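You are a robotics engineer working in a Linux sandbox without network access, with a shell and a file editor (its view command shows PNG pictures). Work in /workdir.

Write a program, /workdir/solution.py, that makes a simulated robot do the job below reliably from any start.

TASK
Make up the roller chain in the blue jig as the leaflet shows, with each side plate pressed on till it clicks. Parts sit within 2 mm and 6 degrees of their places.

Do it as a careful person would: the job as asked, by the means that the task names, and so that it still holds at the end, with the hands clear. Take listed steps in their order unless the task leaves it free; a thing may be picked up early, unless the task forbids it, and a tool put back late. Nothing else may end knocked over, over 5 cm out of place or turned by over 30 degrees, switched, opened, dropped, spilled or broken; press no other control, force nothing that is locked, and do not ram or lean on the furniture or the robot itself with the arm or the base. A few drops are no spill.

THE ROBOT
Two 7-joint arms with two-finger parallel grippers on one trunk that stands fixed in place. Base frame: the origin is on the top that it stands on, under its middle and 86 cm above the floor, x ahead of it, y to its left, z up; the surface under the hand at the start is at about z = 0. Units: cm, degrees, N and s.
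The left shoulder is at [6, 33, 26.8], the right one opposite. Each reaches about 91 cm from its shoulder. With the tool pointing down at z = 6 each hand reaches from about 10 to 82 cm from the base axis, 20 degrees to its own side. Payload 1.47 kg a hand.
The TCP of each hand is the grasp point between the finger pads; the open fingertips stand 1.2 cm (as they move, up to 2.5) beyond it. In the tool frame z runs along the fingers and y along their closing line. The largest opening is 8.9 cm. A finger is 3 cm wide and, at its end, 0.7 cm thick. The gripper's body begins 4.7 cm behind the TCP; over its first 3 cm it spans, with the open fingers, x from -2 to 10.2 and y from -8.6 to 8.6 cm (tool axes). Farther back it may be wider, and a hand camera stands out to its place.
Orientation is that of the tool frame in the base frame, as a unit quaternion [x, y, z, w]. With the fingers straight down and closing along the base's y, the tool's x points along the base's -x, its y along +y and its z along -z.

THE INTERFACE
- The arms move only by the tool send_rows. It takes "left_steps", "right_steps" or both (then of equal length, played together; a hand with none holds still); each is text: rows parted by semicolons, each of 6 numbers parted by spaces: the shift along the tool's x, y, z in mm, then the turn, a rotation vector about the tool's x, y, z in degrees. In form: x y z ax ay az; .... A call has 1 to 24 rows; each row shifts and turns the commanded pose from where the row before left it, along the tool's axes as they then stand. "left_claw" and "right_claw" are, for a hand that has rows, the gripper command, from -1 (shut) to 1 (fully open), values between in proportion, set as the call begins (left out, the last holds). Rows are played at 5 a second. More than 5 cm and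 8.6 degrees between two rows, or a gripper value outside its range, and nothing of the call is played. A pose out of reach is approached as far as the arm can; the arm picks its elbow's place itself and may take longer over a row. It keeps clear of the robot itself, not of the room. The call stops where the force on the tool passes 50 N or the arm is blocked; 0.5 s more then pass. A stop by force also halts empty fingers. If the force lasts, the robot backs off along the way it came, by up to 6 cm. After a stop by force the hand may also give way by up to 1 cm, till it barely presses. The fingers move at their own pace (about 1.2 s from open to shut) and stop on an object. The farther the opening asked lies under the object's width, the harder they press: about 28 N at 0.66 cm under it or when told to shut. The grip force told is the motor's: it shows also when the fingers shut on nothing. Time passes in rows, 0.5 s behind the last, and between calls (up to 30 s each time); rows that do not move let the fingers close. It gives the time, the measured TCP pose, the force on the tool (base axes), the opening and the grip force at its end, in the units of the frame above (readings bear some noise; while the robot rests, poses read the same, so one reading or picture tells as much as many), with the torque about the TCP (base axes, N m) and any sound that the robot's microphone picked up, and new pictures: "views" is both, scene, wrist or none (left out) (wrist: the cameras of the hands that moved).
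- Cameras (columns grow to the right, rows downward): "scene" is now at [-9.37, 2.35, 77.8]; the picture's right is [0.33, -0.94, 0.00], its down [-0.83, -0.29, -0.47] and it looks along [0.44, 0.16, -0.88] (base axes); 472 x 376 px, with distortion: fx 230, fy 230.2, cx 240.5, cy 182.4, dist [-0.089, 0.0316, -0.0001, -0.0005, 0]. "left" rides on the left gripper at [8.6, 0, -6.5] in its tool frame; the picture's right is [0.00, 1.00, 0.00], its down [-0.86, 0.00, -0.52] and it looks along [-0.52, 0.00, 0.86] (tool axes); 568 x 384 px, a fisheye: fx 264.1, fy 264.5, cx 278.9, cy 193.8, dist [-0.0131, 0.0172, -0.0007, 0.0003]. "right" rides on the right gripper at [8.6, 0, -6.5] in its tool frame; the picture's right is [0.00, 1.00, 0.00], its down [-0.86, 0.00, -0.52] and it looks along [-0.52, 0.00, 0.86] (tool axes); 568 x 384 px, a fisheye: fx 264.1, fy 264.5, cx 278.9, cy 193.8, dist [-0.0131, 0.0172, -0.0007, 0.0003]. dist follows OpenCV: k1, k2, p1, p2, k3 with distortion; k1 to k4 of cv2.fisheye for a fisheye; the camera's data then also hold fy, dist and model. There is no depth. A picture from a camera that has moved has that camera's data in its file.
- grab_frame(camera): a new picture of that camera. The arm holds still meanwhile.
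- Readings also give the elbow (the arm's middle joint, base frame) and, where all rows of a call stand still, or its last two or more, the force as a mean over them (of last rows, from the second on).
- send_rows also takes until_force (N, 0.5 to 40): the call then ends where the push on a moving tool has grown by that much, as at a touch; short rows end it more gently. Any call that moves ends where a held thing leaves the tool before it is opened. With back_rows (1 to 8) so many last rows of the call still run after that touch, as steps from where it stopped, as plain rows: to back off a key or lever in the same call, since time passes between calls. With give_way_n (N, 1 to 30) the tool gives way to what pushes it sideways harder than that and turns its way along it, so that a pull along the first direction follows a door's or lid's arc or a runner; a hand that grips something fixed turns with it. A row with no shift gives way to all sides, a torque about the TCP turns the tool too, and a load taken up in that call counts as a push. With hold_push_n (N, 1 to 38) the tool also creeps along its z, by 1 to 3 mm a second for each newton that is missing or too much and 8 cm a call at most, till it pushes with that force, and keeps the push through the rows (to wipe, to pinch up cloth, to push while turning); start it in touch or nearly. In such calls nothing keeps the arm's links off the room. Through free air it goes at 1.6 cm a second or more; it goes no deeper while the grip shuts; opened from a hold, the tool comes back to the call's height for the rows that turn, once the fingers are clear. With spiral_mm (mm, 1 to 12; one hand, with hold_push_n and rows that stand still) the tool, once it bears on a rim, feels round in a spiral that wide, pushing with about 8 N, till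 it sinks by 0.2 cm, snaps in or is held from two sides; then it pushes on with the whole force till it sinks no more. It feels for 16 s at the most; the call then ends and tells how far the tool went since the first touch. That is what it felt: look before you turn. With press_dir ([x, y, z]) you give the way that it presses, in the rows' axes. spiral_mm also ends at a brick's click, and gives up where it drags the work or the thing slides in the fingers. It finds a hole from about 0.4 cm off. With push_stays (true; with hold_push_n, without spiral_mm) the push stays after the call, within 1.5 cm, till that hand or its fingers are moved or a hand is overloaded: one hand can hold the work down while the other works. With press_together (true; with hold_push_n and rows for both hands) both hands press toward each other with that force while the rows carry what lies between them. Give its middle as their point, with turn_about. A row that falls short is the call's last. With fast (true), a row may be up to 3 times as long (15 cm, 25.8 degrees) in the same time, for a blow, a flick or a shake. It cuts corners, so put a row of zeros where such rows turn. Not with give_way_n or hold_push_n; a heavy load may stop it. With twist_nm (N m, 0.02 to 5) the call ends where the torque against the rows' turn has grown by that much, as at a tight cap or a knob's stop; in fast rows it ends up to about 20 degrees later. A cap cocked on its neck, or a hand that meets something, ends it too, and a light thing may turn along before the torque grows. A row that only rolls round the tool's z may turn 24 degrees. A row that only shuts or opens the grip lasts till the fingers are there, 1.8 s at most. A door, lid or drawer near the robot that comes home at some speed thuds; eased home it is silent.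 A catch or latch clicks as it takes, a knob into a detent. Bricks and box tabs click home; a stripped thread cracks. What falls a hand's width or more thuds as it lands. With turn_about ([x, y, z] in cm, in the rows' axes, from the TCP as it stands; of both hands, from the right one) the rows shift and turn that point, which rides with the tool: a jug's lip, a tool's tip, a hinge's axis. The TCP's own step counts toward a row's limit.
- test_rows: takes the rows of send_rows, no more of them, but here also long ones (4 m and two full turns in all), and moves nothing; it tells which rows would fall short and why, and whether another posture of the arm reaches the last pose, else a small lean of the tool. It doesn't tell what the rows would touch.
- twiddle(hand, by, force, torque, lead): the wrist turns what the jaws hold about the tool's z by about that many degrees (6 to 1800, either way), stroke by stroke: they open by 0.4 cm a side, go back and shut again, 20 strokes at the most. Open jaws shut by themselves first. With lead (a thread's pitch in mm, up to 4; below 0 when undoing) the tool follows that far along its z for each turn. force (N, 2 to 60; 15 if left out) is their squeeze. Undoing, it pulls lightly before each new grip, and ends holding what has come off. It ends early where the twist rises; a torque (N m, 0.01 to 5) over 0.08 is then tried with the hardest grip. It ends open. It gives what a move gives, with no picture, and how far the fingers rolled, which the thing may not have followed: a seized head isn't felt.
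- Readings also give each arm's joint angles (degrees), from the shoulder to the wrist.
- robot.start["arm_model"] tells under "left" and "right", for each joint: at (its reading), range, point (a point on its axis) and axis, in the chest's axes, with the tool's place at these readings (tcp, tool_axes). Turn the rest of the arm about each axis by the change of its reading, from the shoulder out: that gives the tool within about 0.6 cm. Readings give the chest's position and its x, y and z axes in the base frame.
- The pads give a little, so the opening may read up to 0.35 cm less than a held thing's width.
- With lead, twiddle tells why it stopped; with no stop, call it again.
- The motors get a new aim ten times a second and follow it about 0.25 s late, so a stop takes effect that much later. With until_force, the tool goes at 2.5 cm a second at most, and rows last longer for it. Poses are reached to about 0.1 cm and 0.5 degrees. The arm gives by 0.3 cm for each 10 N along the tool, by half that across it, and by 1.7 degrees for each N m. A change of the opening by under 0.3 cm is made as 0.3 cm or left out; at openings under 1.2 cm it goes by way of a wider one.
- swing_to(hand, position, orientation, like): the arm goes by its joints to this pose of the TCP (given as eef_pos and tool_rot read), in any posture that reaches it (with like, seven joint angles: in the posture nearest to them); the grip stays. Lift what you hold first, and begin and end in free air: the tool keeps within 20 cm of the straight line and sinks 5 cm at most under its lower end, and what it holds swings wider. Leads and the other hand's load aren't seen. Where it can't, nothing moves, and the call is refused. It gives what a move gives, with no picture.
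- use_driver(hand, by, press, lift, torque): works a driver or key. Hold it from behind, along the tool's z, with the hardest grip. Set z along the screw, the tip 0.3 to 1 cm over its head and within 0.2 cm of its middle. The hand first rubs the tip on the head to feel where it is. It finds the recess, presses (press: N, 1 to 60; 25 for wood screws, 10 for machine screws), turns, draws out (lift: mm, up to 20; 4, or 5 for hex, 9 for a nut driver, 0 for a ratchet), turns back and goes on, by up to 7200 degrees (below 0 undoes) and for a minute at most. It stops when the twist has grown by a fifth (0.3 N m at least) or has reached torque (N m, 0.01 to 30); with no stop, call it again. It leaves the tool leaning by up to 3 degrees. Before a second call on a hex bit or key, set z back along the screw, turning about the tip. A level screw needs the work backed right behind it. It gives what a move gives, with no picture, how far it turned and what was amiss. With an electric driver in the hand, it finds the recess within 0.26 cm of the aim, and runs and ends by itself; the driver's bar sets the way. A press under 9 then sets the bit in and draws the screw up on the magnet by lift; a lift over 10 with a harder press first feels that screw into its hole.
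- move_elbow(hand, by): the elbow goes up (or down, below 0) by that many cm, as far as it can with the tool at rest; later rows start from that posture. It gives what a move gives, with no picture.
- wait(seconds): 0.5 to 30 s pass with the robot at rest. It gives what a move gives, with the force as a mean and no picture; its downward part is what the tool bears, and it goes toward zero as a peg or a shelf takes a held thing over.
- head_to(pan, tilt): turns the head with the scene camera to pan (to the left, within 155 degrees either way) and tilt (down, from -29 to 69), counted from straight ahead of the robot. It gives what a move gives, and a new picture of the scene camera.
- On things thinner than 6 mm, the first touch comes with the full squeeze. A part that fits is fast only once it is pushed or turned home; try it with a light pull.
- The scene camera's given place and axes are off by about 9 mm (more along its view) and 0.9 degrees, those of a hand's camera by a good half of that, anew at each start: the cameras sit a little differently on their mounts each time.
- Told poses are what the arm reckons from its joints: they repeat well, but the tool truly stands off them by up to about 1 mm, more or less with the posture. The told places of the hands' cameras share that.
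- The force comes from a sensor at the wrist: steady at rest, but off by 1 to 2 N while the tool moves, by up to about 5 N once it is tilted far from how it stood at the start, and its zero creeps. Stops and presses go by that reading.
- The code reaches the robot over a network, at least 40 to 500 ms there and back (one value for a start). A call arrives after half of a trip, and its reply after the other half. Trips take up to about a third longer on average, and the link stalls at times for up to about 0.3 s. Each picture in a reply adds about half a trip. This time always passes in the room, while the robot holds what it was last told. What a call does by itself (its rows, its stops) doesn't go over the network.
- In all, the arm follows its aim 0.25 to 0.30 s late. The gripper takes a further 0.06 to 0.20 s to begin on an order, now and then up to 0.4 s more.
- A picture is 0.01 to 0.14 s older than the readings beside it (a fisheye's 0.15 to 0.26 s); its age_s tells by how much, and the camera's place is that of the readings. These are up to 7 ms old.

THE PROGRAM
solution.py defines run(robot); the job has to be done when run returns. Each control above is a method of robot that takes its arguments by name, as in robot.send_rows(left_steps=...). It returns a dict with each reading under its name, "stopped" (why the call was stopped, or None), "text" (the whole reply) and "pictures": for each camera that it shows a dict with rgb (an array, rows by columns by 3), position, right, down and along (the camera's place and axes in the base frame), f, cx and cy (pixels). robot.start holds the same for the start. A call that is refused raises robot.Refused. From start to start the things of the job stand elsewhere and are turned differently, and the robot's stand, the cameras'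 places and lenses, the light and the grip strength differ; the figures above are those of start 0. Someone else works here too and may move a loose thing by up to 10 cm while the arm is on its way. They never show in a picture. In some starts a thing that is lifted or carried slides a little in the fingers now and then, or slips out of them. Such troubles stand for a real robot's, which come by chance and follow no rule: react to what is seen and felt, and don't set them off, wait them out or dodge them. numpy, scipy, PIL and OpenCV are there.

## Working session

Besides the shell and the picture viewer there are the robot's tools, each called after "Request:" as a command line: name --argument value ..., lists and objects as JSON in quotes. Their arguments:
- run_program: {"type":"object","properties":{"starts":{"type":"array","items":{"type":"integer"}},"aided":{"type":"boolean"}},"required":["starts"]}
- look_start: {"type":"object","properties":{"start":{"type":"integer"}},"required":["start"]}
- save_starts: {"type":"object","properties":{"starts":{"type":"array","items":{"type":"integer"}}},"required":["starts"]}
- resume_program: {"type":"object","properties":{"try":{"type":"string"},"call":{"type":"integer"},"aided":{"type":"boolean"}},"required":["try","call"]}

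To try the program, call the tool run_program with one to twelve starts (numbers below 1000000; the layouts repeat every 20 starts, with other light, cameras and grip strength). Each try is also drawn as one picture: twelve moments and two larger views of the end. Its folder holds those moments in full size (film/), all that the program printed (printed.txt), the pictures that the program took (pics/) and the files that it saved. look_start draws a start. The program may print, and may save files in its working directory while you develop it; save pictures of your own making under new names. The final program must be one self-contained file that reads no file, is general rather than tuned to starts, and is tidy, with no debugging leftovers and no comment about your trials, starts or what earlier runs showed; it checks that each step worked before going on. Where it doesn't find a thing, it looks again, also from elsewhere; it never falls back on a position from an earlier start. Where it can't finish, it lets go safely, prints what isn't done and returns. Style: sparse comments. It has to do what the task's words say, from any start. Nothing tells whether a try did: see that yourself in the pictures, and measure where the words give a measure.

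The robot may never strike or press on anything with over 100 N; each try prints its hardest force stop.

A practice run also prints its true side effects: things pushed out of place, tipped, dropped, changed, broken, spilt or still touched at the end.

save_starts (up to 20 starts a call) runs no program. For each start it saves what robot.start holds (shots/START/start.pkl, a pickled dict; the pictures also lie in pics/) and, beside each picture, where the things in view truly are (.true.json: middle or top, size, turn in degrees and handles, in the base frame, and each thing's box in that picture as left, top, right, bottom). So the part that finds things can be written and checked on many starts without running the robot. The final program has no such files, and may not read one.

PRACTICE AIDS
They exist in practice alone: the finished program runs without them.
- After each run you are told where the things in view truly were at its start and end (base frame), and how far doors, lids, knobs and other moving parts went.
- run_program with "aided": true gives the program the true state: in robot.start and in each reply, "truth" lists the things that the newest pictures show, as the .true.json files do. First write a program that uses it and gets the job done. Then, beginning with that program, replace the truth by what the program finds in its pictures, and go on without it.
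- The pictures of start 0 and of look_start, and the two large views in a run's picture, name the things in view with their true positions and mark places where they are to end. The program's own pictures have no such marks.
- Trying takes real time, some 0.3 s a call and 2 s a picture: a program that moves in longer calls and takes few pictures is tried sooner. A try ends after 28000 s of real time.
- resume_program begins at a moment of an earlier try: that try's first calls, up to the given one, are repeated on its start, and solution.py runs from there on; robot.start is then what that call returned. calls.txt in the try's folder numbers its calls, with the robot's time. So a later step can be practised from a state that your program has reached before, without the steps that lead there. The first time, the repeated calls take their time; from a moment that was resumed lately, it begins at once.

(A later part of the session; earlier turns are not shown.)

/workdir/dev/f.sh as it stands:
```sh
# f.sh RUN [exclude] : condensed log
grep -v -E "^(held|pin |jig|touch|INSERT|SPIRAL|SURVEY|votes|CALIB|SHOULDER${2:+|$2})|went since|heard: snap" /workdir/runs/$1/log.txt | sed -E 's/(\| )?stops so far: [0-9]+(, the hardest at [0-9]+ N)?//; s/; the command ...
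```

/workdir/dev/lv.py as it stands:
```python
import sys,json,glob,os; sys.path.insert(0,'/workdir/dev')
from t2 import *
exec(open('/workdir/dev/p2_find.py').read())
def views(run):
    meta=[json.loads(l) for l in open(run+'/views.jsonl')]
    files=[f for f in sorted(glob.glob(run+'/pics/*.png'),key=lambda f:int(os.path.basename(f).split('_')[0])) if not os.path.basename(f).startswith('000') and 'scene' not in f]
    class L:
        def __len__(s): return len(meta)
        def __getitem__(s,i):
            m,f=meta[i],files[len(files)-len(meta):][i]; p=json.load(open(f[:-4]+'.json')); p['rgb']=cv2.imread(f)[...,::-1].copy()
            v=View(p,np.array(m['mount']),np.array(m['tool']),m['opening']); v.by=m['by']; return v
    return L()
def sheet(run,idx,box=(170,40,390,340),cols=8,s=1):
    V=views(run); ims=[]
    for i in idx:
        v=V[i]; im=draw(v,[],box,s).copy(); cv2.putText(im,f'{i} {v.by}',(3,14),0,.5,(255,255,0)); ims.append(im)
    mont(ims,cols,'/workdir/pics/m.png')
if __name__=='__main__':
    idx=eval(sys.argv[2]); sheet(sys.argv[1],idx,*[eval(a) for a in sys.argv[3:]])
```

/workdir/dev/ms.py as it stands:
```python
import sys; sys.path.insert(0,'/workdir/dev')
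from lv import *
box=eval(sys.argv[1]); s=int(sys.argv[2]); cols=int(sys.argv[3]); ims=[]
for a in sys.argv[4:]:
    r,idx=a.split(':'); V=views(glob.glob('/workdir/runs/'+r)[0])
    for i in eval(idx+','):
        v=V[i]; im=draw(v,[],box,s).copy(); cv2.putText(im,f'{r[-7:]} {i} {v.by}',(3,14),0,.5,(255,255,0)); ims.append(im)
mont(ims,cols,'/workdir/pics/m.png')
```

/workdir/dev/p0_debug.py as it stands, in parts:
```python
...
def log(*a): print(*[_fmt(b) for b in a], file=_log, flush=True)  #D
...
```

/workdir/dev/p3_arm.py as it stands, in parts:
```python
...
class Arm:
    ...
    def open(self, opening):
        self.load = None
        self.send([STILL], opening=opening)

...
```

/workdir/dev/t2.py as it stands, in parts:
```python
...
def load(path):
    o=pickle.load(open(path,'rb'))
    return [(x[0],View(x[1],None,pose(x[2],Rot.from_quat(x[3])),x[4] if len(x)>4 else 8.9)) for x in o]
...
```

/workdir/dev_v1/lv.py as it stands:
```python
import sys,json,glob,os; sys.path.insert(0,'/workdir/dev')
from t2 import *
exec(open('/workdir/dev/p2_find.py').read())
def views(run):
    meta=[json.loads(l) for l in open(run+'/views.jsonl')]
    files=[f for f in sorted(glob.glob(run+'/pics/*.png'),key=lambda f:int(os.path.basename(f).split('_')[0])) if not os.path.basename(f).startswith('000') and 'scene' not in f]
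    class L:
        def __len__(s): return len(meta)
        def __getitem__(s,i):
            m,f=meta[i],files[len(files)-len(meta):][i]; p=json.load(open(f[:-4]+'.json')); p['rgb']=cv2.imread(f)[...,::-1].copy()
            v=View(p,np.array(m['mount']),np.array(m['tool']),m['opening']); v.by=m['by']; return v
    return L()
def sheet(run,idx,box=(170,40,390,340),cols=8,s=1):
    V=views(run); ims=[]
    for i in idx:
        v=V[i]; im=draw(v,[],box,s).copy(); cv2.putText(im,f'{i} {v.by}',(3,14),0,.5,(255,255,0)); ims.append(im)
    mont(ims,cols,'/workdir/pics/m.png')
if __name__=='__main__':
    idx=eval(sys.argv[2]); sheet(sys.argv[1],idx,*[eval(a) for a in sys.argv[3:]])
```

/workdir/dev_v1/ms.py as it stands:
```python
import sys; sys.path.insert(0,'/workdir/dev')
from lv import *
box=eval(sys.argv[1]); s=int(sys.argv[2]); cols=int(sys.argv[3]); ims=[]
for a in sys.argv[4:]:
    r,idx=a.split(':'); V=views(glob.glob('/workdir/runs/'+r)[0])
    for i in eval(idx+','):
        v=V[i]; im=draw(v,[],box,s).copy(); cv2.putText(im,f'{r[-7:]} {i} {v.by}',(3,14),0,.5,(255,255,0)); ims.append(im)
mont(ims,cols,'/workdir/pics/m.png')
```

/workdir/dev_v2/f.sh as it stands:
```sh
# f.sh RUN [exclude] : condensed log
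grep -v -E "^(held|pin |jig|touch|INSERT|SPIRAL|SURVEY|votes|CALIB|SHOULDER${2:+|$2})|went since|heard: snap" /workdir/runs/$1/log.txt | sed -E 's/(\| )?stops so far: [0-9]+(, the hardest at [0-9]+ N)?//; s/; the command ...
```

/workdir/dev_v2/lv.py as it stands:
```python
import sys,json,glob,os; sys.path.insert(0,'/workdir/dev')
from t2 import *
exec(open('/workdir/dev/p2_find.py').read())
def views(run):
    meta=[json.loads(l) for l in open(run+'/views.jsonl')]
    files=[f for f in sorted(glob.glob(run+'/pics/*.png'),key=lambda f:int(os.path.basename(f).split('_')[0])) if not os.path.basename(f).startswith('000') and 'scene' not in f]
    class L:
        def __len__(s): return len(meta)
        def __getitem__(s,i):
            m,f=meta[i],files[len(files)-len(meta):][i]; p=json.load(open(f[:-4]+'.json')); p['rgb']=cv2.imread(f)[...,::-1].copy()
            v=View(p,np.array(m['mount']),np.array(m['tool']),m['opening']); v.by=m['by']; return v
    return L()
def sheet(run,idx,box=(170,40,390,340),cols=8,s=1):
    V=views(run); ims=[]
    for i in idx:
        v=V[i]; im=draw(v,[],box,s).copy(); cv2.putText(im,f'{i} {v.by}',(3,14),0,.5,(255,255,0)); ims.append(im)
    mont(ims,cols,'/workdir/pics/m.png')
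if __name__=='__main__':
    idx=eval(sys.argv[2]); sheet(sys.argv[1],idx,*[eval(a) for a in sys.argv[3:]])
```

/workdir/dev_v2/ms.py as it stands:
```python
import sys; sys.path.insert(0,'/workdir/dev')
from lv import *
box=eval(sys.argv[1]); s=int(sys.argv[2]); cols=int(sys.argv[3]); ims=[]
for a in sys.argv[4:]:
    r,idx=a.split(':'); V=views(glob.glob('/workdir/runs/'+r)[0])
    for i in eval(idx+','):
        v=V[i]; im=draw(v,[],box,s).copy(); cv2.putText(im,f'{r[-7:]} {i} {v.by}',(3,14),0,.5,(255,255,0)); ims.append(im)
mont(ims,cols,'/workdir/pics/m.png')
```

Request:
run_program --starts '[51,215,203,255,252,280,31,299,200,274,235,216]'

```text
start 51: the program ran to its end; ended at 504 s after 379 calls; force stops 0; side effects: none; picture: runs/027_start51/film.png
truly, at the start (base frame, cm): pin link middle [40.8, 41.0, 4.9], turned -86.0 degrees; pin link middle [33.8, 42.2, 4.9], turned -96.0 degrees; pin link middle [26.8, 41.0, 4.9], turned -87.0 degrees; roller link middle [43.3, 1.0, 4.4], turned -93.0 degrees; roller link middle [37.3, -1.0, 4.4], turned -85.0 degrees; roller link middle [31.3, 1.0, 4.4], turned -88.0 degrees; roller link middle [25.3, -1.0, 4.4], turned -95.0 degrees; side plate middle [25.8, 29.5, 4.2], turned -90.0 degrees; side plate middle [25.8, 21.0, 4.2], turned -90.0 degrees; side plate middle [25.8, 12.5, 4.2], turned -90.0 degrees; wing nut middle [58.4, 32.0, 38.1], turned 102.0 degrees; bottom third sixteen-drawer parts cabinet drawer middle [61.3, 40.2, 38.9], slid to 0.0 (shut 0.0, open 12.5); bottom right sixteen-drawer parts cabinet drawer middle [61.3, 30.5, 38.9], slid to 0.0 (shut 0.0, open 12.5); bottom second sixteen-drawer parts cabinet drawer middle [61.3, 49.9, 38.9], slid to 0.0 (shut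 0.0, open 12.5); chain jig middle [36.3, 21.0, 4.8], turned -90.0 degrees; chain leaflet middle [58.0, 18.0, 13.0], turned -90.0 degrees
truly, at the end (base frame, cm): pin link middle [36.3, 15.9, 6.1], turned -90.0 degrees; pin link middle [36.3, 21.0, 6.1], turned -91.0 degrees; pin link middle [36.3, 26.0, 6.1], turned -91.0 degrees; roller link middle [36.3, 18.5, 5.9], turned -89.0 degrees; roller link middle [36.3, 23.6, 5.9], turned -90.0 degrees; roller link middle [36.3, 13.4, 5.9], turned -90.0 degrees; roller link middle [36.3, 28.6, 5.9], turned -89.0 degrees; side plate middle [36.3, 26.0, 7.2], turned -91.0 degrees; side plate middle [36.3, 21.0, 7.2], turned -91.0 degrees; side plate middle [36.3, 15.9, 7.2], turned -90.0 degrees; chain jig middle [36.3, 21.0, 4.8], turned -90.0 degrees; chain parts board middle [34.3, 21.0, 2.0], turned -90.0 degrees; chain leaflet middle [58.0, 18.0, 13.0], turned -90.0 degrees; corded drill middle [39.1, -50.1, 3.1], turned 180.0 degrees; burred steel strip middle [41.0, -25.0, 0.3], turned 86.0 degrees; drill trigger middle [37.0, -48.4, 2.3], slid to -0.0 (shut 0.0, open 0.8)
truly, parts that move: bottom third sixteen-drawer parts cabinet drawer slides from 0 (shut) to 125 (open) mm: 0 at the start, 0 to 0 on the way, 0 at the end; bottom right sixteen-drawer parts cabinet drawer slides from 0 (shut) to 125 (open) mm: 0 at the start, 0 to 0 on the way, 0 at the end; bottom second sixteen-drawer parts cabinet drawer slides from 0 (shut) to 125 (open) mm: 0 at the start, 0 to 0 on the way, 0 at the end; drill trigger slides from 0 (shut) to 8 (open) mm: -0 at the start, -0 to -0 on the way, -0 at the end; nail slides from 0 (shut) to 36 (open) mm: 0 at the start, 0 to 0 on the way, 0 at the end; drill chuck turns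 from 0 (shut) to 360 (open) degrees: 0 at the start, 0 to 0 on the way, 0 at the end

start 215: the program ran to its end; ended at 749 s after 531 calls; force stops 0; side effects: none; picture: runs/027_start215/film.png
truly, at the start (base frame, cm): pin link middle [35.8, 46.0, 4.9], turned -86.0 degrees; pin link middle [28.8, 47.2, 4.9], turned -96.0 degrees; pin link middle [21.8, 46.0, 4.9], turned -87.0 degrees; roller link middle [38.3, 6.0, 4.4], turned -93.0 degrees; roller link middle [32.3, 4.0, 4.4], turned -85.0 degrees; roller link middle [26.3, 6.0, 4.4], turned -88.0 degrees; roller link middle [20.3, 4.0, 4.4], turned -95.0 degrees; side plate middle [20.8, 34.5, 4.2], turned -90.0 degrees; side plate middle [20.8, 26.0, 4.2], turned -90.0 degrees; side plate middle [20.8, 17.5, 4.2], turned -90.0 degrees; bottom right sixteen-drawer parts cabinet drawer middle [56.3, 35.5, 38.9], slid to 0.0 (shut 0.0, open 12.5); bottom second sixteen-drawer parts cabinet drawer middle [56.3, 54.9, 38.9], slid to 0.0 (shut 0.0, open 12.5); chain leaflet middle [53.0, 23.0, 13.0], turned -90.0 degrees; chain jig middle [31.3, 26.0, 4.8], turned -90.0 degrees; chain parts board middle [29.3, 26.0, 2.0], turned -90.0 degrees; nut middle [53.4, 66.2, 37.6], turned 102.0 degrees
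truly, at the end (base frame, cm): pin link middle [31.2, 20.9, 6.1], turned -91.0 degrees; pin link middle [31.3, 26.0, 6.1], turned -91.0 degrees; pin link middle [31.2, 31.0, 6.1], turned -92.0 degrees; roller link middle [31.3, 23.5, 5.9], turned -91.0 degrees; roller link middle [31.3, 28.5, 5.9], turned -88.0 degrees; roller link middle [31.2, 18.4, 5.9], turned -89.0 degrees; roller link middle [31.3, 33.6, 5.9], turned -90.0 degrees; side plate middle [31.2, 31.0, 7.2], turned -91.0 degrees; side plate middle [31.3, 26.0, 7.2], turned -91.0 degrees; side plate middle [31.2, 20.9, 7.2], turned -91.0 degrees; chain jig middle [31.3, 26.0, 4.8], turned -90.0 degrees; chain parts board middle [29.3, 26.0, 2.0], turned -90.0 degrees; chain leaflet middle [53.0, 23.0, 13.0], turned -90.0 degrees; plywood sample middle [25.0, 66.0, 0.6], turned 90.0 degrees; bottom second sixteen-drawer parts cabinet drawer middle [56.3, 54.9, 38.9], slid to 0.0 (shut 0.0, open 12.5); wing nut middle [53.4, 37.0, 38.1], turned 102.0 degrees
truly, parts that move: bottom right sixteen-drawer parts cabinet drawer slides from 0 (shut) to 125 (open) mm: 0 at the start, 0 to 0 on the way, 0 at the end; bottom second sixteen-drawer parts cabinet drawer slides from 0 (shut) to 125 (open) mm: 0 at the start, 0 to 0 on the way, 0 at the end; nail slides from 0 (shut) to 36 (open) mm: 0 at the start, 0 to 0 on the way, 0 at the end; drill trigger slides from 0 (shut) to 8 (open) mm: -0 at the start, -0 to -0 on the way, -0 at the end; drill chuck turns from 0 (shut) to 360 (open) degrees: 0 at the start, 0 to 0 on the way, 0 at the end; bottom left sixteen-drawer parts cabinet drawer slides from 0 (shut) to 125 (open) mm: 0 at the start, 0 to 0 on the way, 0 at the end

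start 203: the program ran to its end; ended at 478 s after 382 calls; force stops 0; side effects: none; picture: runs/027_start203/film.png
truly, at the start (base frame, cm): pin link middle [40.8, 51.0, 4.9], turned -86.0 degrees; pin link middle [33.8, 52.2, 4.9], turned -96.0 degrees; pin link middle [26.8, 51.0, 4.9], turned -87.0 degrees; roller link middle [43.3, 11.0, 4.4], turned -93.0 degrees; roller link middle [37.3, 9.0, 4.4], turned -85.0 degrees; roller link middle [31.3, 11.0, 4.4], turned -88.0 degrees; roller link middle [25.3, 9.0, 4.4], turned -95.0 degrees; side plate middle [25.8, 39.5, 4.2], turned -90.0 degrees; side plate middle [25.8, 31.0, 4.2], turned -90.0 degrees; side plate middle [25.8, 22.5, 4.2], turned -90.0 degrees; plywood sample middle [30.0, 71.0, 0.6], turned 90.0 degrees; burred steel strip middle [41.0, -15.0, 0.3], turned 86.0 degrees; chain jig middle [36.3, 31.0, 4.8], turned -90.0 degrees; bright steel slide plate middle [29.0, 91.0, 0.4], turned 90.0 degrees
truly, at the end (base frame, cm): pin link middle [36.3, 25.9, 6.1], turned -91.0 degrees; pin link middle [36.3, 31.0, 6.1], turned -90.0 degrees; pin link middle [36.3, 36.1, 6.1], turned -91.0 degrees; roller link middle [36.3, 28.5, 5.9], turned -89.0 degrees; roller link middle [36.3, 33.6, 5.9], turned -91.0 degrees; roller link middle [36.3, 23.4, 5.9], turned -90.0 degrees; roller link middle [36.3, 38.7, 5.9], turned -89.0 degrees; side plate middle [36.3, 31.0, 7.2], turned -90.0 degrees; side plate middle [36.3, 36.1, 7.2], turned -91.0 degrees; side plate middle [36.3, 25.9, 7.2], turned -91.0 degrees; chain jig middle [36.3, 31.0, 4.8], turned -90.0 degrees; chain parts board middle [34.3, 31.0, 2.0], turned -90.0 degrees; corded drill middle [39.1, -40.1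, 3.1], turned -180.0 degrees; chain leaflet middle [58.0, 28.0, 13.0], turned -90.0 degrees; drill trigger middle [37.1, -38.4, 2.3], slid to -0.0 (shut 0.0, open 0.8); wing nut middle [58.4, 42.1, 38.1], turned 102.0 degrees
truly, parts that move: drill trigger slides from 0 (shut) to 8 (open) mm: -0 at the start, -0 to -0 on the way, -0 at the end; drill chuck turns from 0 (shut) to 360 (open) degrees: 0 at the start, 0 to 0 on the way, 0 at the end

start 255: the program ran to its end; ended at 559 s after 437 calls; force stops 0; side effects: none; picture: runs/027_start255/film.png
truly, at the start (base frame, cm): pin link middle [35.8, 46.0, 4.9], turned -86.0 degrees; pin link middle [28.8, 47.2, 4.9], turned -96.0 degrees; pin link middle [21.8, 46.0, 4.9], turned -87.0 degrees; roller link middle [38.3, 6.0, 4.4], turned -93.0 degrees; roller link middle [32.3, 4.0, 4.4], turned -85.0 degrees; roller link middle [26.3, 6.0, 4.4], turned -88.0 degrees; roller link middle [20.3, 4.0, 4.4], turned -95.0 degrees; side plate middle [20.8, 34.5, 4.2], turned -90.0 degrees; side plate middle [20.8, 26.0, 4.2], turned -90.0 degrees; side plate middle [20.8, 17.5, 4.2], turned -90.0 degrees; nail middle [51.0, -20.0, 8.1], slid to 0.0 (shut 0.0, open 3.6); chain leaflet middle [53.0, 23.0, 13.0], turned -90.0 degrees; plywood sample middle [25.0, 66.0, 0.6], turned 90.0 degrees; bright steel slide plate middle [24.0, 86.0, 0.4], turned 90.0 degrees; block with a started nail middle [51.0, -20.0, 3.2], turned 83.0 degrees; bottom right sixteen-drawer parts cabinet drawer middle [56.3, 35.5, 38.9], slid to 0.0 (shut 0.0, open 12.5)
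truly, at the end (base frame, cm): pin link middle [31.4, 20.9, 6.1], turned -92.0 degrees; pin link middle [31.4, 26.0, 6.1], turned -91.0 degrees; pin link middle [31.4, 31.0, 6.1], turned -92.0 degrees; roller link middle [31.4, 23.5, 5.9], turned -89.0 degrees; roller link middle [31.4, 28.5, 5.9], turned -90.0 degrees; roller link middle [31.4, 18.4, 5.9], turned -90.0 degrees; roller link middle [31.4, 33.6, 5.9], turned -89.0 degrees; side plate middle [31.4, 31.0, 7.2], turned -92.0 degrees; side plate middle [31.4, 26.0, 7.2], turned -91.0 degrees; side plate middle [31.4, 20.9, 7.2], turned -92.0 degrees; chain jig middle [31.4, 26.0, 4.8], turned -90.0 degrees; chain parts board middle [29.3, 26.0, 2.0], turned -90.0 degrees; chain leaflet middle [53.0, 23.0, 13.0], turned -90.0 degrees; plywood sample middle [25.0, 66.0, 0.6], turned 90.0 degrees; bottom second sixteen-drawer parts cabinet drawer middle [56.3, 54.9, 38.9], slid to 0.0 (shut 0.0, open 12.5); wing nut middle [53.4, 37.0, 38.1], turned 102.0 degrees
truly, parts that move: nail slides from 0 (shut) to 36 (open) mm: 0 at the start, 0 to 0 on the way, 0 at the end; bottom right sixteen-drawer parts cabinet drawer slides from 0 (shut) to 125 (open) mm: 0 at the start, 0 to 0 on the way, 0 at the end; drill trigger slides from 0 (shut) to 8 (open) mm: -0 at the start, -0 to -0 on the way, -0 at the end; drill chuck turns from 0 (shut) to 360 (open) degrees: 0 at the start, 0 to 0 on the way, 0 at the end; bottom second sixteen-drawer parts cabinet drawer slides from 0 (shut) to 125 (open) mm: 0 at the start, 0 to 0 on the way, 0 at the end; bottom left sixteen-drawer parts cabinet drawer slides from 0 (shut) to 125 (open) mm: 0 at the start, 0 to 0 on the way, 0 at the end

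start 252: the program ran to its end; ended at 461 s after 375 calls; force stops 0; side effects: none; picture: runs/027_start252/film.png
truly, at the start (base frame, cm): pin link middle [40.8, 41.0, 4.9], turned -86.0 degrees; pin link middle [33.8, 42.2, 4.9], turned -96.0 degrees; pin link middle [26.8, 41.0, 4.9], turned -87.0 degrees; roller link middle [43.3, 1.0, 4.4], turned -93.0 degrees; roller link middle [37.3, -1.0, 4.4], turned -85.0 degrees; roller link middle [31.3, 1.0, 4.4], turned -88.0 degrees; roller link middle [25.3, -1.0, 4.4], turned -95.0 degrees; side plate middle [25.8, 29.5, 4.2], turned -90.0 degrees; side plate middle [25.8, 21.0, 4.2], turned -90.0 degrees; side plate middle [25.8, 12.5, 4.2], turned -90.0 degrees; wing nut middle [58.4, 32.1, 38.1], turned 102.0 degrees; bottom right sixteen-drawer parts cabinet drawer middle [61.3, 30.5, 38.9], slid to 0.0 (shut 0.0, open 12.5); chain leaflet middle [58.0, 18.0, 13.0], turned -90.0 degrees; chain jig middle [36.3, 21.0, 4.8], turned -90.0 degrees; bright steel slide plate middle [29.0, 81.0, 0.4], turned 90.0 degrees; plywood sample middle [30.0, 61.0, 0.6], turned 90.0 degrees
truly, at the end (base frame, cm): pin link middle [36.4, 15.8, 6.1], turned -91.0 degrees; pin link middle [36.3, 20.9, 6.1], turned -90.0 degrees; pin link middle [36.3, 26.0, 6.1], turned -90.0 degrees; roller link middle [36.4, 18.4, 5.9], turned -88.0 degrees; roller link middle [36.3, 23.5, 5.9], turned -89.0 degrees; roller link middle [36.4, 13.3, 5.9], turned -90.0 degrees; roller link middle [36.3, 28.6, 5.9], turned -90.0 degrees; side plate middle [36.3, 26.0, 7.2], turned -90.0 degrees; side plate middle [36.3, 20.9, 7.2], turned -90.0 degrees; side plate middle [36.4, 15.8, 7.2], turned -91.0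 degrees; chain jig middle [36.4, 21.0, 4.8], turned -90.0 degrees; chain parts board middle [34.3, 21.0, 2.0], turned -90.0 degrees; chain leaflet middle [58.0, 18.0, 13.0], turned -90.0 degrees; corded drill middle [39.1, -50.1, 3.1], turned -180.0 degrees; burred steel strip middle [41.0, -25.0, 0.3], turned 86.0 degrees; drill trigger middle [37.1, -48.4, 2.3], slid to -0.0 (shut 0.0, open 0.8)
truly, parts that move: bottom right sixteen-drawer parts cabinet drawer slides from 0 (shut) to 125 (open) mm: 0 at the start, 0 to 0 on the way, 0 at the end; drill trigger slides from 0 (shut) to 8 (open) mm: -0 at the start, -0 to -0 on the way, -0 at the end; nail slides from 0 (shut) to 36 (open) mm: 0 at the start, 0 to 0 on the way, 0 at the end; drill chuck turns from 0 (shut) to 360 (open) degrees: 0 at the start, 0 to 0 on the way, 0 at the end

start 280: the program ran to its end; ended at 639 s after 498 calls; force stops 0; side effects: none; picture: runs/027_start280/film.png
truly, at the start (base frame, cm): pin link middle [35.8, 41.0, 4.9], turned -86.0 degrees; pin link middle [28.8, 42.2, 4.9], turned -96.0 degrees; pin link middle [21.8, 41.0, 4.9], turned -87.0 degrees; roller link middle [38.3, 1.0, 4.4], turned -93.0 degrees; roller link middle [32.3, -1.0, 4.4], turned -85.0 degrees; roller link middle [26.3, 1.0, 4.4], turned -88.0 degrees; roller link middle [20.3, -1.0, 4.4], turned -95.0 degrees; side plate middle [20.8, 29.5, 4.2], turned -90.0 degrees; side plate middle [20.8, 21.0, 4.2], turned -90.0 degrees; side plate middle [20.8, 12.5, 4.2], turned -90.0 degrees; bottom left sixteen-drawer parts cabinet drawer middle [56.3, 59.6, 38.9], slid to 0.0 (shut 0.0, open 12.5); bottom second sixteen-drawer parts cabinet drawer middle [56.3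, 49.9, 38.9], slid to 0.0 (shut 0.0, open 12.5); bottom third sixteen-drawer parts cabinet drawer middle [56.3, 40.2, 38.9], slid to 0.0 (shut 0.0, open 12.5); wing nut middle [53.4, 32.1, 38.1], turned 102.0 degrees; bottom right sixteen-drawer parts cabinet drawer middle [56.3, 30.5, 38.9], slid to 0.0 (shut 0.0, open 12.5); chain leaflet middle [53.0, 18.0, 13.0], turned -90.0 degrees
truly, at the end (base frame, cm): pin link middle [31.3, 15.9, 6.1], turned -91.0 degrees; pin link middle [31.3, 21.0, 6.1], turned -90.0 degrees; pin link middle [31.3, 26.0, 6.1], turned -91.0 degrees; roller link middle [31.3, 18.5, 5.9], turned -89.0 degrees; roller link middle [31.3, 23.6, 5.9], turned -90.0 degrees; roller link middle [31.3, 13.4, 5.9], turned -89.0 degrees; roller link middle [31.3, 28.6, 5.9], turned -88.0 degrees; side plate middle [31.3, 26.0, 7.2], turned -91.0 degrees; side plate middle [31.3, 21.0, 7.2], turned -91.0 degrees; side plate middle [31.3, 15.9, 7.2], turned -90.0 degrees; chain jig middle [31.3, 21.0, 4.8], turned -90.0 degrees; chain parts board middle [29.3, 21.0, 2.0], turned -90.0 degrees; chain leaflet middle [53.0, 18.0, 13.0], turned -90.0 degrees; plywood sample middle [25.0, 61.0, 0.6], turned 90.0 degrees; paint can lid middle [53.0, 60.0, 9.8], turned -90.0 degrees; bottom left sixteen-drawer parts cabinet drawer middle [56.3, 59.6, 38.9], slid to 0.0 (shut 0.0, open 12.5)
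truly, parts that move: bottom left sixteen-drawer parts cabinet drawer slides from 0 (shut) to 125 (open) mm: 0 at the start, 0 to 0 on the way, 0 at the end; bottom second sixteen-drawer parts cabinet drawer slides from 0 (shut) to 125 (open) mm: 0 at the start, 0 to 0 on the way, 0 at the end; bottom third sixteen-drawer parts cabinet drawer slides from 0 (shut) to 125 (open) mm: 0 at the start, 0 to 0 on the way, 0 at the end; bottom right sixteen-drawer parts cabinet drawer slides from 0 (shut) to 125 (open) mm: 0 at the start, 0 to 0 on the way, 0 at the end; drill trigger slides from 0 (shut) to 8 (open) mm: -0 at the start, -0 to -0 on the way, -0 at the end; nail slides from 0 (shut) to 36 (open) mm: 0 at the start, 0 to 0 on the way, 0 at the end

start 31: the program ran to its end; ended at 559 s after 401 calls; force stops 0; side effects: none; picture: runs/027_start31/film.png
truly, at the start (base frame, cm): pin link middle [40.8, 41.0, 4.9], turned -86.0 degrees; pin link middle [33.8, 42.2, 4.9], turned -96.0 degrees; pin link middle [26.8, 41.0, 4.9], turned -87.0 degrees; roller link middle [43.3, 1.0, 4.4], turned -93.0 degrees; roller link middle [37.3, -1.0, 4.4], turned -85.0 degrees; roller link middle [31.3, 1.0, 4.4], turned -88.0 degrees; roller link middle [25.3, -1.0, 4.4], turned -95.0 degrees; side plate middle [25.8, 29.5, 4.2], turned -90.0 degrees; side plate middle [25.8, 21.0, 4.2], turned -90.0 degrees; side plate middle [25.8, 12.5, 4.2], turned -90.0 degrees; nut middle [58.4, 41.8, 37.6], turned 102.0 degrees; bottom second sixteen-drawer parts cabinet drawer middle [61.3, 49.9, 38.9], slid to 0.0 (shut 0.0, open 12.5); bottom third sixteen-drawer parts cabinet drawer middle [61.3, 40.2, 38.9], slid to 0.0 (shut 0.0, open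 12.5); paint can lid middle [58.0, 60.0, 9.8], turned -90.0 degrees; wing nut middle [58.4, 32.1, 38.1], turned 102.0 degrees; bottom right sixteen-drawer parts cabinet drawer middle [61.3, 30.5, 38.9], slid to 0.0 (shut 0.0, open 12.5)
truly, at the end (base frame, cm): pin link middle [36.3, 15.9, 6.1], turned -91.0 degrees; pin link middle [36.3, 21.0, 6.1], turned -91.0 degrees; pin link middle [36.2, 26.1, 6.1], turned -90.0 degrees; roller link middle [36.3, 18.5, 5.9], turned -89.0 degrees; roller link middle [36.2, 23.6, 5.9], turned -89.0 degrees; roller link middle [36.3, 13.4, 5.9], turned -89.0 degrees; roller link middle [36.2, 28.7, 5.9], turned -90.0 degrees; side plate middle [36.2, 26.1, 7.2], turned -90.0 degrees; side plate middle [36.3, 21.0, 7.2], turned -91.0 degrees; side plate middle [36.3, 15.9, 7.2], turned -91.0 degrees; chain jig middle [36.3, 21.0, 4.8], turned -90.0 degrees; chain parts board middle [34.3, 21.0, 2.0], turned -90.0 degrees; chain leaflet middle [58.0, 18.0, 13.0], turned -90.0 degrees; corded drill middle [39.1, -50.1, 3.1], turned -180.0 degrees; drill trigger middle [37.1, -48.4, 2.3], slid to -0.0 (shut 0.0, open 0.8); burred steel strip middle [41.0, -25.0, 0.3], turned 86.0 degrees
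truly, parts that move: bottom second sixteen-drawer parts cabinet drawer slides from 0 (shut) to 125 (open) mm: 0 at the start, 0 to 0 on the way, 0 at the end; bottom third sixteen-drawer parts cabinet drawer slides from 0 (shut) to 125 (open) mm: 0 at the start, 0 to 0 on the way, 0 at the end; bottom right sixteen-drawer parts cabinet drawer slides from 0 (shut) to 125 (open) mm: 0 at the start, 0 to 0 on the way, 0 at the end; drill trigger slides from 0 (shut) to 8 (open) mm: -0 at the start, -0 to -0 on the way, -0 at the end; drill chuck turns from 0 (shut) to 360 (open) degrees: 0 at the start, 0 to 0 on the way, 0 at the end

start 299: the program ran to its end; ended at 500 s after 381 calls; force stops 0; side effects: none; picture: runs/027_start299/film.png
truly, at the start (base frame, cm): pin link middle [40.8, 41.0, 4.9], turned -86.0 degrees; pin link middle [33.8, 42.2, 4.9], turned -96.0 degrees; pin link middle [26.8, 41.0, 4.9], turned -87.0 degrees; roller link middle [43.3, 1.0, 4.4], turned -93.0 degrees; roller link middle [37.3, -1.0, 4.4], turned -85.0 degrees; roller link middle [31.3, 1.0, 4.4], turned -88.0 degrees; roller link middle [25.3, -1.0, 4.4], turned -95.0 degrees; side plate middle [25.8, 29.5, 4.2], turned -90.0 degrees; side plate middle [25.8, 21.0, 4.2], turned -90.0 degrees; side plate middle [25.8, 12.5, 4.2], turned -90.0 degrees; chain leaflet middle [58.0, 18.0, 13.0], turned -90.0 degrees; wing nut middle [58.4, 32.0, 38.1], turned 102.0 degrees; bottom third sixteen-drawer parts cabinet drawer middle [61.3, 40.2, 38.9], slid to 0.0 (shut 0.0, open 12.5); bottom second sixteen-drawer parts cabinet drawer middle [61.3, 49.9, 38.9], slid to 0.0 (shut 0.0, open 12.5); bottom right sixteen-drawer parts cabinet drawer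 middle [61.3, 30.5, 38.9], slid to 0.0 (shut 0.0, open 12.5); nail middle [56.0, -25.0, 8.1], slid to 0.0 (shut 0.0, open 3.6)
truly, at the end (base frame, cm): pin link middle [36.3, 15.9, 6.1], turned -92.0 degrees; pin link middle [36.3, 21.0, 6.1], turned -90.0 degrees; pin link middle [36.3, 26.1, 6.1], turned -92.0 degrees; roller link middle [36.3, 18.5, 5.9], turned -88.0 degrees; roller link middle [36.3, 23.6, 5.9], turned -91.0 degrees; roller link middle [36.3, 13.4, 5.9], turned -90.0 degrees; roller link middle [36.3, 28.7, 5.9], turned -89.0 degrees; side plate middle [36.3, 26.1, 7.2], turned -92.0 degrees; side plate middle [36.3, 21.0, 7.2], turned -90.0 degrees; side plate middle [36.3, 15.9, 7.2], turned -92.0 degrees; chain jig middle [36.3, 21.1, 4.8], turned -90.0 degrees; chain parts board middle [34.3, 21.0, 2.0], turned -90.0 degrees; chain leaflet middle [58.0, 18.0, 13.0], turned -90.0 degrees; corded drill middle [39.1, -50.1, 3.1], turned 180.0 degrees; burred steel strip middle [41.0, -25.0, 0.3], turned 86.0 degrees; drill trigger middle [37.1, -48.4, 2.3], slid to -0.0 (shut 0.0, open 0.8)
truly, parts that move: bottom third sixteen-drawer parts cabinet drawer slides from 0 (shut) to 125 (open) mm: 0 at the start, 0 to 0 on the way, 0 at the end; bottom second sixteen-drawer parts cabinet drawer slides from 0 (shut) to 125 (open) mm: 0 at the start, 0 to 0 on the way, 0 at the end; bottom right sixteen-drawer parts cabinet drawer slides from 0 (shut) to 125 (open) mm: 0 at the start, 0 to 0 on the way, 0 at the end; nail slides from 0 (shut) to 36 (open) mm: 0 at the start, 0 to 0 on the way, 0 at the end; drill chuck turns from 0 (shut) to 360 (open) degrees: 0 at the start, 0 to 0 on the way, 0 at the end; drill trigger slides from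 0 (shut) to 8 (open) mm: -0 at the start, -0 to -0 on the way, -0 at the end

start 200: the program ran to its end; ended at 612 s after 424 calls; force stops 0; side effects: none; picture: runs/027_start200/film.png
truly, at the start (base frame, cm): pin link middle [35.8, 41.0, 4.9], turned -86.0 degrees; pin link middle [28.8, 42.2, 4.9], turned -96.0 degrees; pin link middle [21.8, 41.0, 4.9], turned -87.0 degrees; roller link middle [38.3, 1.0, 4.4], turned -93.0 degrees; roller link middle [32.3, -1.0, 4.4], turned -85.0 degrees; roller link middle [26.3, 1.0, 4.4], turned -88.0 degrees; roller link middle [20.3, -1.0, 4.4], turned -95.0 degrees; side plate middle [20.8, 29.5, 4.2], turned -90.0 degrees; side plate middle [20.8, 21.0, 4.2], turned -90.0 degrees; side plate middle [20.8, 12.5, 4.2], turned -90.0 degrees; bottom second sixteen-drawer parts cabinet drawer middle [56.3, 49.9, 38.9], slid to 0.0 (shut 0.0, open 12.5); bottom third sixteen-drawer parts cabinet drawer middle [56.3, 40.2, 38.9], slid to 0.0 (shut 0.0, open 12.5); wing nut middle [53.4, 32.1, 38.1], turned 102.0 degrees; chain leaflet middle [53.0, 18.0, 13.0], turned -90.0 degrees; paint can lid middle [53.0, 60.0, 9.8], turned -90.0 degrees; bottom right sixteen-drawer parts cabinet drawer middle [56.3, 30.5, 38.9], slid to 0.0 (shut 0.0, open 12.5)
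truly, at the end (base frame, cm): pin link middle [31.3, 15.9, 6.1], turned -91.0 degrees; pin link middle [31.3, 21.0, 6.1], turned -91.0 degrees; pin link middle [31.4, 26.0, 6.1], turned -91.0 degrees; roller link middle [31.3, 18.5, 5.9], turned -90.0 degrees; roller link middle [31.3, 23.6, 5.9], turned -91.0 degrees; roller link middle [31.3, 13.4, 5.9], turned -89.0 degrees; roller link middle [31.3, 28.6, 5.9], turned -89.0 degrees; side plate middle [31.4, 26.0, 7.2], turned -91.0 degrees; side plate middle [31.3, 21.0, 7.2], turned -90.0 degrees; side plate middle [31.3, 15.9, 7.2], turned -91.0 degrees; chain jig middle [31.3, 21.0, 4.8], turned -90.0 degrees; chain parts board middle [29.3, 21.0, 2.0], turned -90.0 degrees; chain leaflet middle [53.0, 18.0, 13.0], turned -90.0 degrees; plywood sample middle [25.0, 61.0, 0.6], turned 90.0 degrees; paint can lid middle [53.0, 60.0, 9.8], turned -90.0 degrees; wing nut middle [53.4, 32.1, 38.1], turned 102.0 degrees
truly, parts that move: bottom second sixteen-drawer parts cabinet drawer slides from 0 (shut) to 125 (open) mm: 0 at the start, 0 to 0 on the way, 0 at the end; bottom third sixteen-drawer parts cabinet drawer slides from 0 (shut) to 125 (open) mm: 0 at the start, 0 to 0 on the way, 0 at the end; bottom right sixteen-drawer parts cabinet drawer slides from 0 (shut) to 125 (open) mm: 0 at the start, 0 to 0 on the way, 0 at the end; nail slides from 0 (shut) to 36 (open) mm: 0 at the start, 0 to 0 on the way, 0 at the end; drill chuck turns from 0 (shut) to 360 (open) degrees: 0 at the start, 0 to 0 on the way, 0 at the end

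start 274: the program ran to its end; ended at 494 s after 383 calls; force stops 0; side effects: none; picture: runs/027_start274/film.png
truly, at the start (base frame, cm): pin link middle [40.8, 41.0, 4.9], turned -86.0 degrees; pin link middle [33.8, 42.2, 4.9], turned -96.0 degrees; pin link middle [26.8, 41.0, 4.9], turned -87.0 degrees; roller link middle [43.3, 1.0, 4.4], turned -93.0 degrees; roller link middle [37.3, -1.0, 4.4], turned -85.0 degrees; roller link middle [31.3, 1.0, 4.4], turned -88.0 degrees; roller link middle [25.3, -1.0, 4.4], turned -95.0 degrees; side plate middle [25.8, 29.5, 4.2], turned -90.0 degrees; side plate middle [25.8, 21.0, 4.2], turned -90.0 degrees; side plate middle [25.8, 12.5, 4.2], turned -90.0 degrees; nut middle [58.4, 41.8, 37.6], turned 102.0 degrees; bottom second sixteen-drawer parts cabinet drawer middle [61.3, 49.9, 38.9], slid to 0.0 (shut 0.0, open 12.5); bottom left sixteen-drawer parts cabinet drawer middle [61.3, 59.6, 38.9], slid to 0.0 (shut 0.0, open 12.5); bottom third sixteen-drawer parts cabinet drawer middle [61.3, 40.2, 38.9], slid to 0.0 (shut 0.0, open 12.5); wing nut middle [58.4, 32.0, 38.1], turned 102.0 degrees; bottom right sixteen-drawer parts cabinet drawer middle [61.3, 30.5, 38.9], slid to 0.0 (shut 0.0, open 12.5)
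truly, at the end (base frame, cm): pin link middle [36.3, 15.9, 6.1], turned -91.0 degrees; pin link middle [36.3, 20.9, 6.1], turned -91.0 degrees; pin link middle [36.2, 26.0, 6.1], turned -91.0 degrees; roller link middle [36.3, 18.5, 5.9], turned -89.0 degrees; roller link middle [36.2, 23.5, 5.9], turned -89.0 degrees; roller link middle [36.3, 13.4, 5.9], turned -90.0 degrees; roller link middle [36.3, 28.6, 5.9], turned -89.0 degrees; side plate middle [36.2, 26.0, 7.2], turned -91.0 degrees; side plate middle [36.3, 20.9, 7.2], turned -91.0 degrees; side plate middle [36.3, 15.9, 7.2], turned -91.0 degrees; chain jig middle [36.3, 20.9, 4.8], turned -90.0 degrees; chain parts board middle [34.3, 21.0, 2.0], turned -90.0 degrees; chain leaflet middle [58.0, 18.0, 13.0], turned -90.0 degrees; corded drill middle [39.1, -50.1, 3.1], turned 180.0 degrees; drill trigger middle [37.1, -48.4, 2.3], slid to -0.0 (shut 0.0, open 0.8); burred steel strip middle [41.0, -25.0, 0.3], turned 86.0 degrees
truly, parts that move: bottom second sixteen-drawer parts cabinet drawer slides from 0 (shut) to 125 (open) mm: 0 at the start, 0 to 0 on the way, 0 at the end; bottom left sixteen-drawer parts cabinet drawer slides from 0 (shut) to 125 (open) mm: 0 at the start, 0 to 0 on the way, 0 at the end; bottom third sixteen-drawer parts cabinet drawer slides from 0 (shut) to 125 (open) mm: 0 at the start, 0 to 0 on the way, 0 at the end; bottom right sixteen-drawer parts cabinet drawer slides from 0 (shut) to 125 (open) mm: 0 at the start, 0 to 0 on the way, 0 at the end; drill trigger slides from 0 (shut) to 8 (open) mm: -0 at the start, -0 to -0 on the way, -0 at the end; nail slides from 0 (shut) to 36 (open) mm: 0 at the start, 0 to 0 on the way, 0 at the end; drill chuck turns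 from 0 (shut) to 360 (open) degrees: 0 at the start, 0 to 0 on the way, 0 at the end

start 235: the program ran to its end; ended at 560 s after 435 calls; force stops 0; side effects: none; picture: runs/027_start235/film.png
truly, at the start (base frame, cm): pin link middle [35.8, 46.0, 4.9], turned -86.0 degrees; pin link middle [28.8, 47.2, 4.9], turned -96.0 degrees; pin link middle [21.8, 46.0, 4.9], turned -87.0 degrees; roller link middle [38.3, 6.0, 4.4], turned -93.0 degrees; roller link middle [32.3, 4.0, 4.4], turned -85.0 degrees; roller link middle [26.3, 6.0, 4.4], turned -88.0 degrees; roller link middle [20.3, 4.0, 4.4], turned -95.0 degrees; side plate middle [20.8, 34.5, 4.2], turned -90.0 degrees; side plate middle [20.8, 26.0, 4.2], turned -90.0 degrees; side plate middle [20.8, 17.5, 4.2], turned -90.0 degrees; wing nut middle [53.4, 37.0, 38.1], turned 102.0 degrees; bottom third sixteen-drawer parts cabinet drawer middle [56.3, 45.2, 38.9], slid to 0.0 (shut 0.0, open 12.5); bottom right sixteen-drawer parts cabinet drawer middle [56.3, 35.5, 38.9], slid to 0.0 (shut 0.0, open 12.5); bottom left sixteen-drawer parts cabinet drawer middle [56.3, 64.6, 38.9], slid to 0.0 (shut 0.0, open 12.5); nail middle [51.0, -20.0, 8.1], slid to 0.0 (shut 0.0, open 3.6); chain leaflet middle [53.0, 23.0, 13.0], turned -90.0 degrees
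truly, at the end (base frame, cm): pin link middle [31.3, 21.0, 6.1], turned -91.0 degrees; pin link middle [31.3, 26.1, 6.1], turned -91.0 degrees; pin link middle [31.3, 31.1, 6.1], turned -90.0 degrees; roller link middle [31.3, 23.5, 5.9], turned -88.0 degrees; roller link middle [31.3, 28.6, 5.9], turned -91.0 degrees; roller link middle [31.3, 18.5, 5.9], turned -90.0 degrees; roller link middle [31.3, 33.7, 5.9], turned -89.0 degrees; side plate middle [31.3, 31.1, 7.2], turned -90.0 degrees; side plate middle [31.3, 26.1, 7.2], turned -91.0 degrees; side plate middle [31.3, 21.0, 7.2], turned -91.0 degrees; chain jig middle [31.3, 26.1, 4.8], turned -90.0 degrees; chain parts board middle [29.3, 26.0, 2.0], turned -90.0 degrees; chain leaflet middle [53.0, 23.0, 13.0], turned -90.0 degrees; plywood sample middle [25.0, 66.0, 0.6], turned 90.0 degrees; bottom second sixteen-drawer parts cabinet drawer middle [56.3, 54.9, 38.9], slid to 0.0 (shut 0.0, open 12.5); wing nut middle [53.4, 37.0, 38.1], turned 102.0 degrees
truly, parts that move: bottom third sixteen-drawer parts cabinet drawer slides from 0 (shut) to 125 (open) mm: 0 at the start, 0 to 0 on the way, 0 at the end; bottom right sixteen-drawer parts cabinet drawer slides from 0 (shut) to 125 (open) mm: 0 at the start, 0 to 0 on the way, 0 at the end; bottom left sixteen-drawer parts cabinet drawer slides from 0 (shut) to 125 (open) mm: 0 at the start, 0 to 0 on the way, 0 at the end; nail slides from 0 (shut) to 36 (open) mm: 0 at the start, 0 to 0 on the way, 0 at the end; drill trigger slides from 0 (shut) to 8 (open) mm: -0 at the start, -0 to -0 on the way, -0 at the end; drill chuck turns from 0 (shut) to 360 (open) degrees: 0 at the start, 0 to 0 on the way, 0 at the end; bottom second sixteen-drawer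 parts cabinet drawer slides from 0 (shut) to 125 (open) mm: 0 at the start, 0 to 0 on the way, 0 at the end

start 216: the program ran to its end; ended at 576 s after 378 calls; force stops 0; side effects: none; picture: runs/027_start216/film.png
truly, at the start (base frame, cm): pin link middle [40.8, 41.0, 4.9], turned -86.0 degrees; pin link middle [33.8, 42.2, 4.9], turned -96.0 degrees; pin link middle [26.8, 41.0, 4.9], turned -87.0 degrees; roller link middle [43.3, 1.0, 4.4], turned -93.0 degrees; roller link middle [37.3, -1.0, 4.4], turned -85.0 degrees; roller link middle [31.3, 1.0, 4.4], turned -88.0 degrees; roller link middle [25.3, -1.0, 4.4], turned -95.0 degrees; side plate middle [25.8, 29.5, 4.2], turned -90.0 degrees; side plate middle [25.8, 21.0, 4.2], turned -90.0 degrees; side plate middle [25.8, 12.5, 4.2], turned -90.0 degrees; bottom second sixteen-drawer parts cabinet drawer middle [61.3, 49.9, 38.9], slid to 0.0 (shut 0.0, open 12.5); bottom left sixteen-drawer parts cabinet drawer middle [61.3, 59.6, 38.9], slid to 0.0 (shut 0.0, open 12.5); bottom third sixteen-drawer parts cabinet drawer middle [61.3, 40.2, 38.9], slid to 0.0 (shut 0.0, open 12.5); wing nut middle [58.4, 32.0, 38.1], turned 102.0 degrees; chain leaflet middle [58.0, 18.0, 13.0], turned -90.0 degrees; paint can lid middle [58.0, 60.0, 9.8], turned -90.0 degrees
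truly, at the end (base frame, cm): pin link middle [36.3, 15.9, 6.1], turned -91.0 degrees; pin link middle [36.3, 21.0, 6.1], turned -91.0 degrees; pin link middle [36.3, 26.0, 6.1], turned -91.0 degrees; roller link middle [36.3, 18.5, 5.9], turned -90.0 degrees; roller link middle [36.3, 23.5, 5.9], turned -91.0 degrees; roller link middle [36.3, 13.4, 5.9], turned -90.0 degrees; roller link middle [36.3, 28.6, 5.9], turned -89.0 degrees; side plate middle [36.3, 26.0, 7.2], turned -91.0 degrees; side plate middle [36.3, 21.0, 7.2], turned -90.0 degrees; side plate middle [36.3, 15.9, 7.2], turned -91.0 degrees; chain jig middle [36.3, 21.0, 4.8], turned -90.0 degrees; chain parts board middle [34.3, 21.0, 2.0], turned -90.0 degrees; chain leaflet middle [58.0, 18.0, 13.0], turned -90.0 degrees; corded drill middle [39.1, -50.1, 3.1], turned 180.0 degrees; burred steel strip middle [41.0, -25.0, 0.3], turned 86.0 degrees; drill trigger middle [37.1, -48.4, 2.3], slid to -0.0 (shut 0.0, open 0.8)
truly, parts that move: bottom second sixteen-drawer parts cabinet drawer slides from 0 (shut) to 125 (open) mm: 0 at the start, 0 to 0 on the way, 0 at the end; bottom left sixteen-drawer parts cabinet drawer slides from 0 (shut) to 125 (open) mm: 0 at the start, 0 to 0 on the way, 0 at the end; bottom third sixteen-drawer parts cabinet drawer slides from 0 (shut) to 125 (open) mm: 0 at the start, 0 to 0 on the way, 0 at the end; drill trigger slides from 0 (shut) to 8 (open) mm: -0 at the start, -0 to -0 on the way, -0 at the end; bottom right sixteen-drawer parts cabinet drawer slides from 0 (shut) to 125 (open) mm: 0 at the start, 0 to 0 on the way, 0 at the end; nail slides from 0 (shut) to 36 (open) mm: 0 at the start, 0 to 0 on the way, 0 at the end; drill chuck turns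 from 0 (shut) to 360 (open) degrees: 0 at the start, 0 to 0 on the way, 0 at the end
```

```bash
cd /workdir; rm -rf dev_v3; mkdir dev_v3; cp dev/p*.py dev_v3/; for d in runs/027_*; do printf "%s snaps %s " $(basename $d) $(grep -c "heard: snap" $d/log.txt); grep -o -h -E "^(DROPPED|SLID|GRAB FAILED|NO ROOM|AWKWARD|NOT SEATED|MISSED|STRUCK OFF|gone|TAKE OFF|UNWIND|SWING REFUSED)|out of reach|hardest press[^|]*|thud" $d/log.txt | sort | uniq -c | tr -s ' ' | tr '\n' ','; echo; done; sh dev/f.sh 027_start215 "part|placed|PRESS" | head -40
```

```text
027_start200 snaps 3  1 UNWIND,
027_start203 snaps 3  1 UNWIND,
027_start215 snaps 3  1 DROPPED, 1 STRUCK OFF, 2 UNWIND,
027_start216 snaps 3  1 UNWIND,
027_start235 snaps 3  1 UNWIND,
027_start252 snaps 3  1 UNWIND,
027_start255 snaps 3  1 UNWIND,
027_start274 snaps 3  1 UNWIND,
027_start280 snaps 3  1 AWKWARD, 1 UNWIND,
027_start299 snaps 3  1 UNWIND,
027_start31 snaps 3  1 SLID, 1 UNWIND,
027_start51 snaps 3  2 UNWIND,
v UNWIND [33.84 36.27 35.32 0.00 180.00 -0.18] [72.70 -64.20 -38.70 125.80 -36.40 108.40 -139.60]
v UNWIND [38.48 7.11 31.33 0.00 180.00 -0.18] [46.00 7.30 5.50 94.10 -0.80 78.60 -128.40]
v20   NOTE t=132.7 move [31.31 21.16 13.21] stopped in row 15 (left hand): the held thing left the tool
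v20 DROPPED
v23 ADOPT? 0.00
v26 STRUCK OFF pin link 0.00
v29 ADOPT? 0.00
v30 ADOPT? 5.08
v31 strays [-5.00 -0.00 1.00] [5.00 -0.00 1.00]
v34 askew pin link [-0.54 -0.13 1.64] tilt 0.37 up [-0.01 0.00 1.00] scores [0.83
v34 pinch 8 merit 0.55 yaw 88.04 pitch 0.00 along -0.00 room 0.25 bite 0.60 skew 0.33 askew 25.00 w 0.79
v34 pinched 0.80 [0.04 -0.01 0.01]
v34 SET DOWN [16.00 -4.00 -1.50 0.01 -0.07 0.34] pitch 0 short 0.00
```

```bash
cd /workdir && grep -A22 "^DROPPED" runs/027_start215/log.txt | cut -c1-140 | grep -v survey; python3 - <<'E'
import pickle
r=pickle.load(open('shots/0/start.pkl','rb'))
for s in ('left','right'): print(r['arm_model'][s]['at'], r['arm_model'][s]['axis'])
import glob,re,numpy as np
rows={}
for f in glob.glob('runs/0[12][579]_*/log.txt'):
    prev=''
    for l in open(f):
        if l.startswith('placed') and not prev.startswith('ADOPT'):
            rows.setdefault(l[7],[]).append([float(x) for x in re.findall(r'-?\d+\.\d+',l)])
        if not l.startswith('  '): prev=l
for k,a in rows.items():
    a=np.array(a); print(k,len(a))
    for p in (0,1,50,99,100): print('  ',p,np.percentile(a,p,axis=0)[[0,1,2,5,6,7]].round(2))
E
python3 dev/ms.py "(200,120,360,270)" 3 3 "027_start215:24,26,30"
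```

```text
DROPPED
SURVEY r(-22.0 10.9 84 0.88) r(-20.0 -7.1 86 0.85) r(-22.0 -1.1 94 0.87) r(-20.0 4.9 91 0.89) s(-7.6 10.9 90 0.92) s(0.4 10.9 89 0.94) p(20.
ADOPT? 0.00
  view 24 t=155.3 confirm left w 5.98 q 13 -36 -1 166 -1 49 -77
placed p [0.17 0.13 -0.04 0.00 0.00 -1.84] 0.68 share 1.00
  view 25 t=157.9 confirm left w 5.98 q 18 -31 4 163 2 48 -69
placed p [-0.06 -0.04 -0.02 0.00 -0.00 0.43] 0.84 share 0.98
  view 26 t=160.5 confirm left w 5.98 q 12 -35 0 166 0 49 -78
placed p [0.09 0.11 -0.01 0.00 -0.00 -1.06] 0.51 share 1.00
STRUCK OFF pin link 0.00
SURVEY p(20.0 9.5 93 0.89) s(8.4 10.9 89 0.97) s(0.4 10.9 89 0.93) r(-22.1 10.9 84 0.89) r(-20.0 -7.1 86 0.86) r(-22.0 -1.1 94 0.93) r(-20.0
ADOPT? 0.00
  view 30 t=180.9 confirm left w 5.98 q 10 -35 2 166 2 49 -79
placed p [0.07 0.10 -0.03 0.00 -0.00 -1.37] 0.51 share 0.99
ADOPT? 5.08
  view 31 t=184.5 confirm left w 5.98 q 4 -37 -3 166 -3 50 -87
placed p [0.02 0.01 0.02 0.00 -0.00 -0.91] 0.25 share 0.86
[-35.61, -21.0, 3.89, 116.24, 1.41, 84.74, 147.89] [[0.0, 0.0, -1.0], [-0.5823, 0.813, 0.0], [0.2913, 0.2086, -0.9336], [-0.5294, 0.848, 0.0243], [-0.8435, -0.5292, 0.0921], [-0.5315, 0.8471, -0.0002], [0.0002, 0.0004, 1.0]]
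[50.12, -5.62, 4.26, 99.84, 0.44, 85.76, -125.72] [[0.0, 0.0, 1.0], [-0.7673, 0.6412, 0.0], [-0.0628, -0.0751, 0.9952], [-0.8126, 0.5827, -0.0073], [0.5816, 0.8101, -0.074], [-0.8123, 0.5832, 0.0003], [-0.0003, 0.0002, -1.0]]
p 136
   0 [-0.16 -0.18 -0.09 -2.8   0.51  0.93]
   1 [-0.15 -0.11 -0.07 -1.25  0.67  0.94]
   50 [-0.05  0.   -0.02  0.02  0.83  0.97]
   99 [0.08 0.11 0.07 1.57 0.91 0.99]
   100 [0.09 0.12 0.07 1.71 0.91 1.  ]
r 198
   0 [-0.07 -0.08 -0.1  -1.47  0.59  0.91]
   1 [-0.07 -0.07 -0.08 -0.87  0.63  0.91]
   50 [ 0.    0.02 -0.03  0.03  0.78  0.95]
   99 [0.06 0.08 0.03 0.91 0.88 0.97]
   100 [0.06 0.11 0.05 0.97 0.9  0.97]
s 99
   0 [-0.15 -0.08 -0.05 -1.7   0.65  0.71]
   1 [-0.12 -0.07 -0.04 -1.68  0.69  0.71]
   50 [-0.04  0.01  0.07 -0.83  0.81  0.76]
   99 [0.03 0.1  0.12 1.7  0.86 0.8 ]
   100 [0.06 0.11 0.12 1.76 0.87 0.8 ]
```

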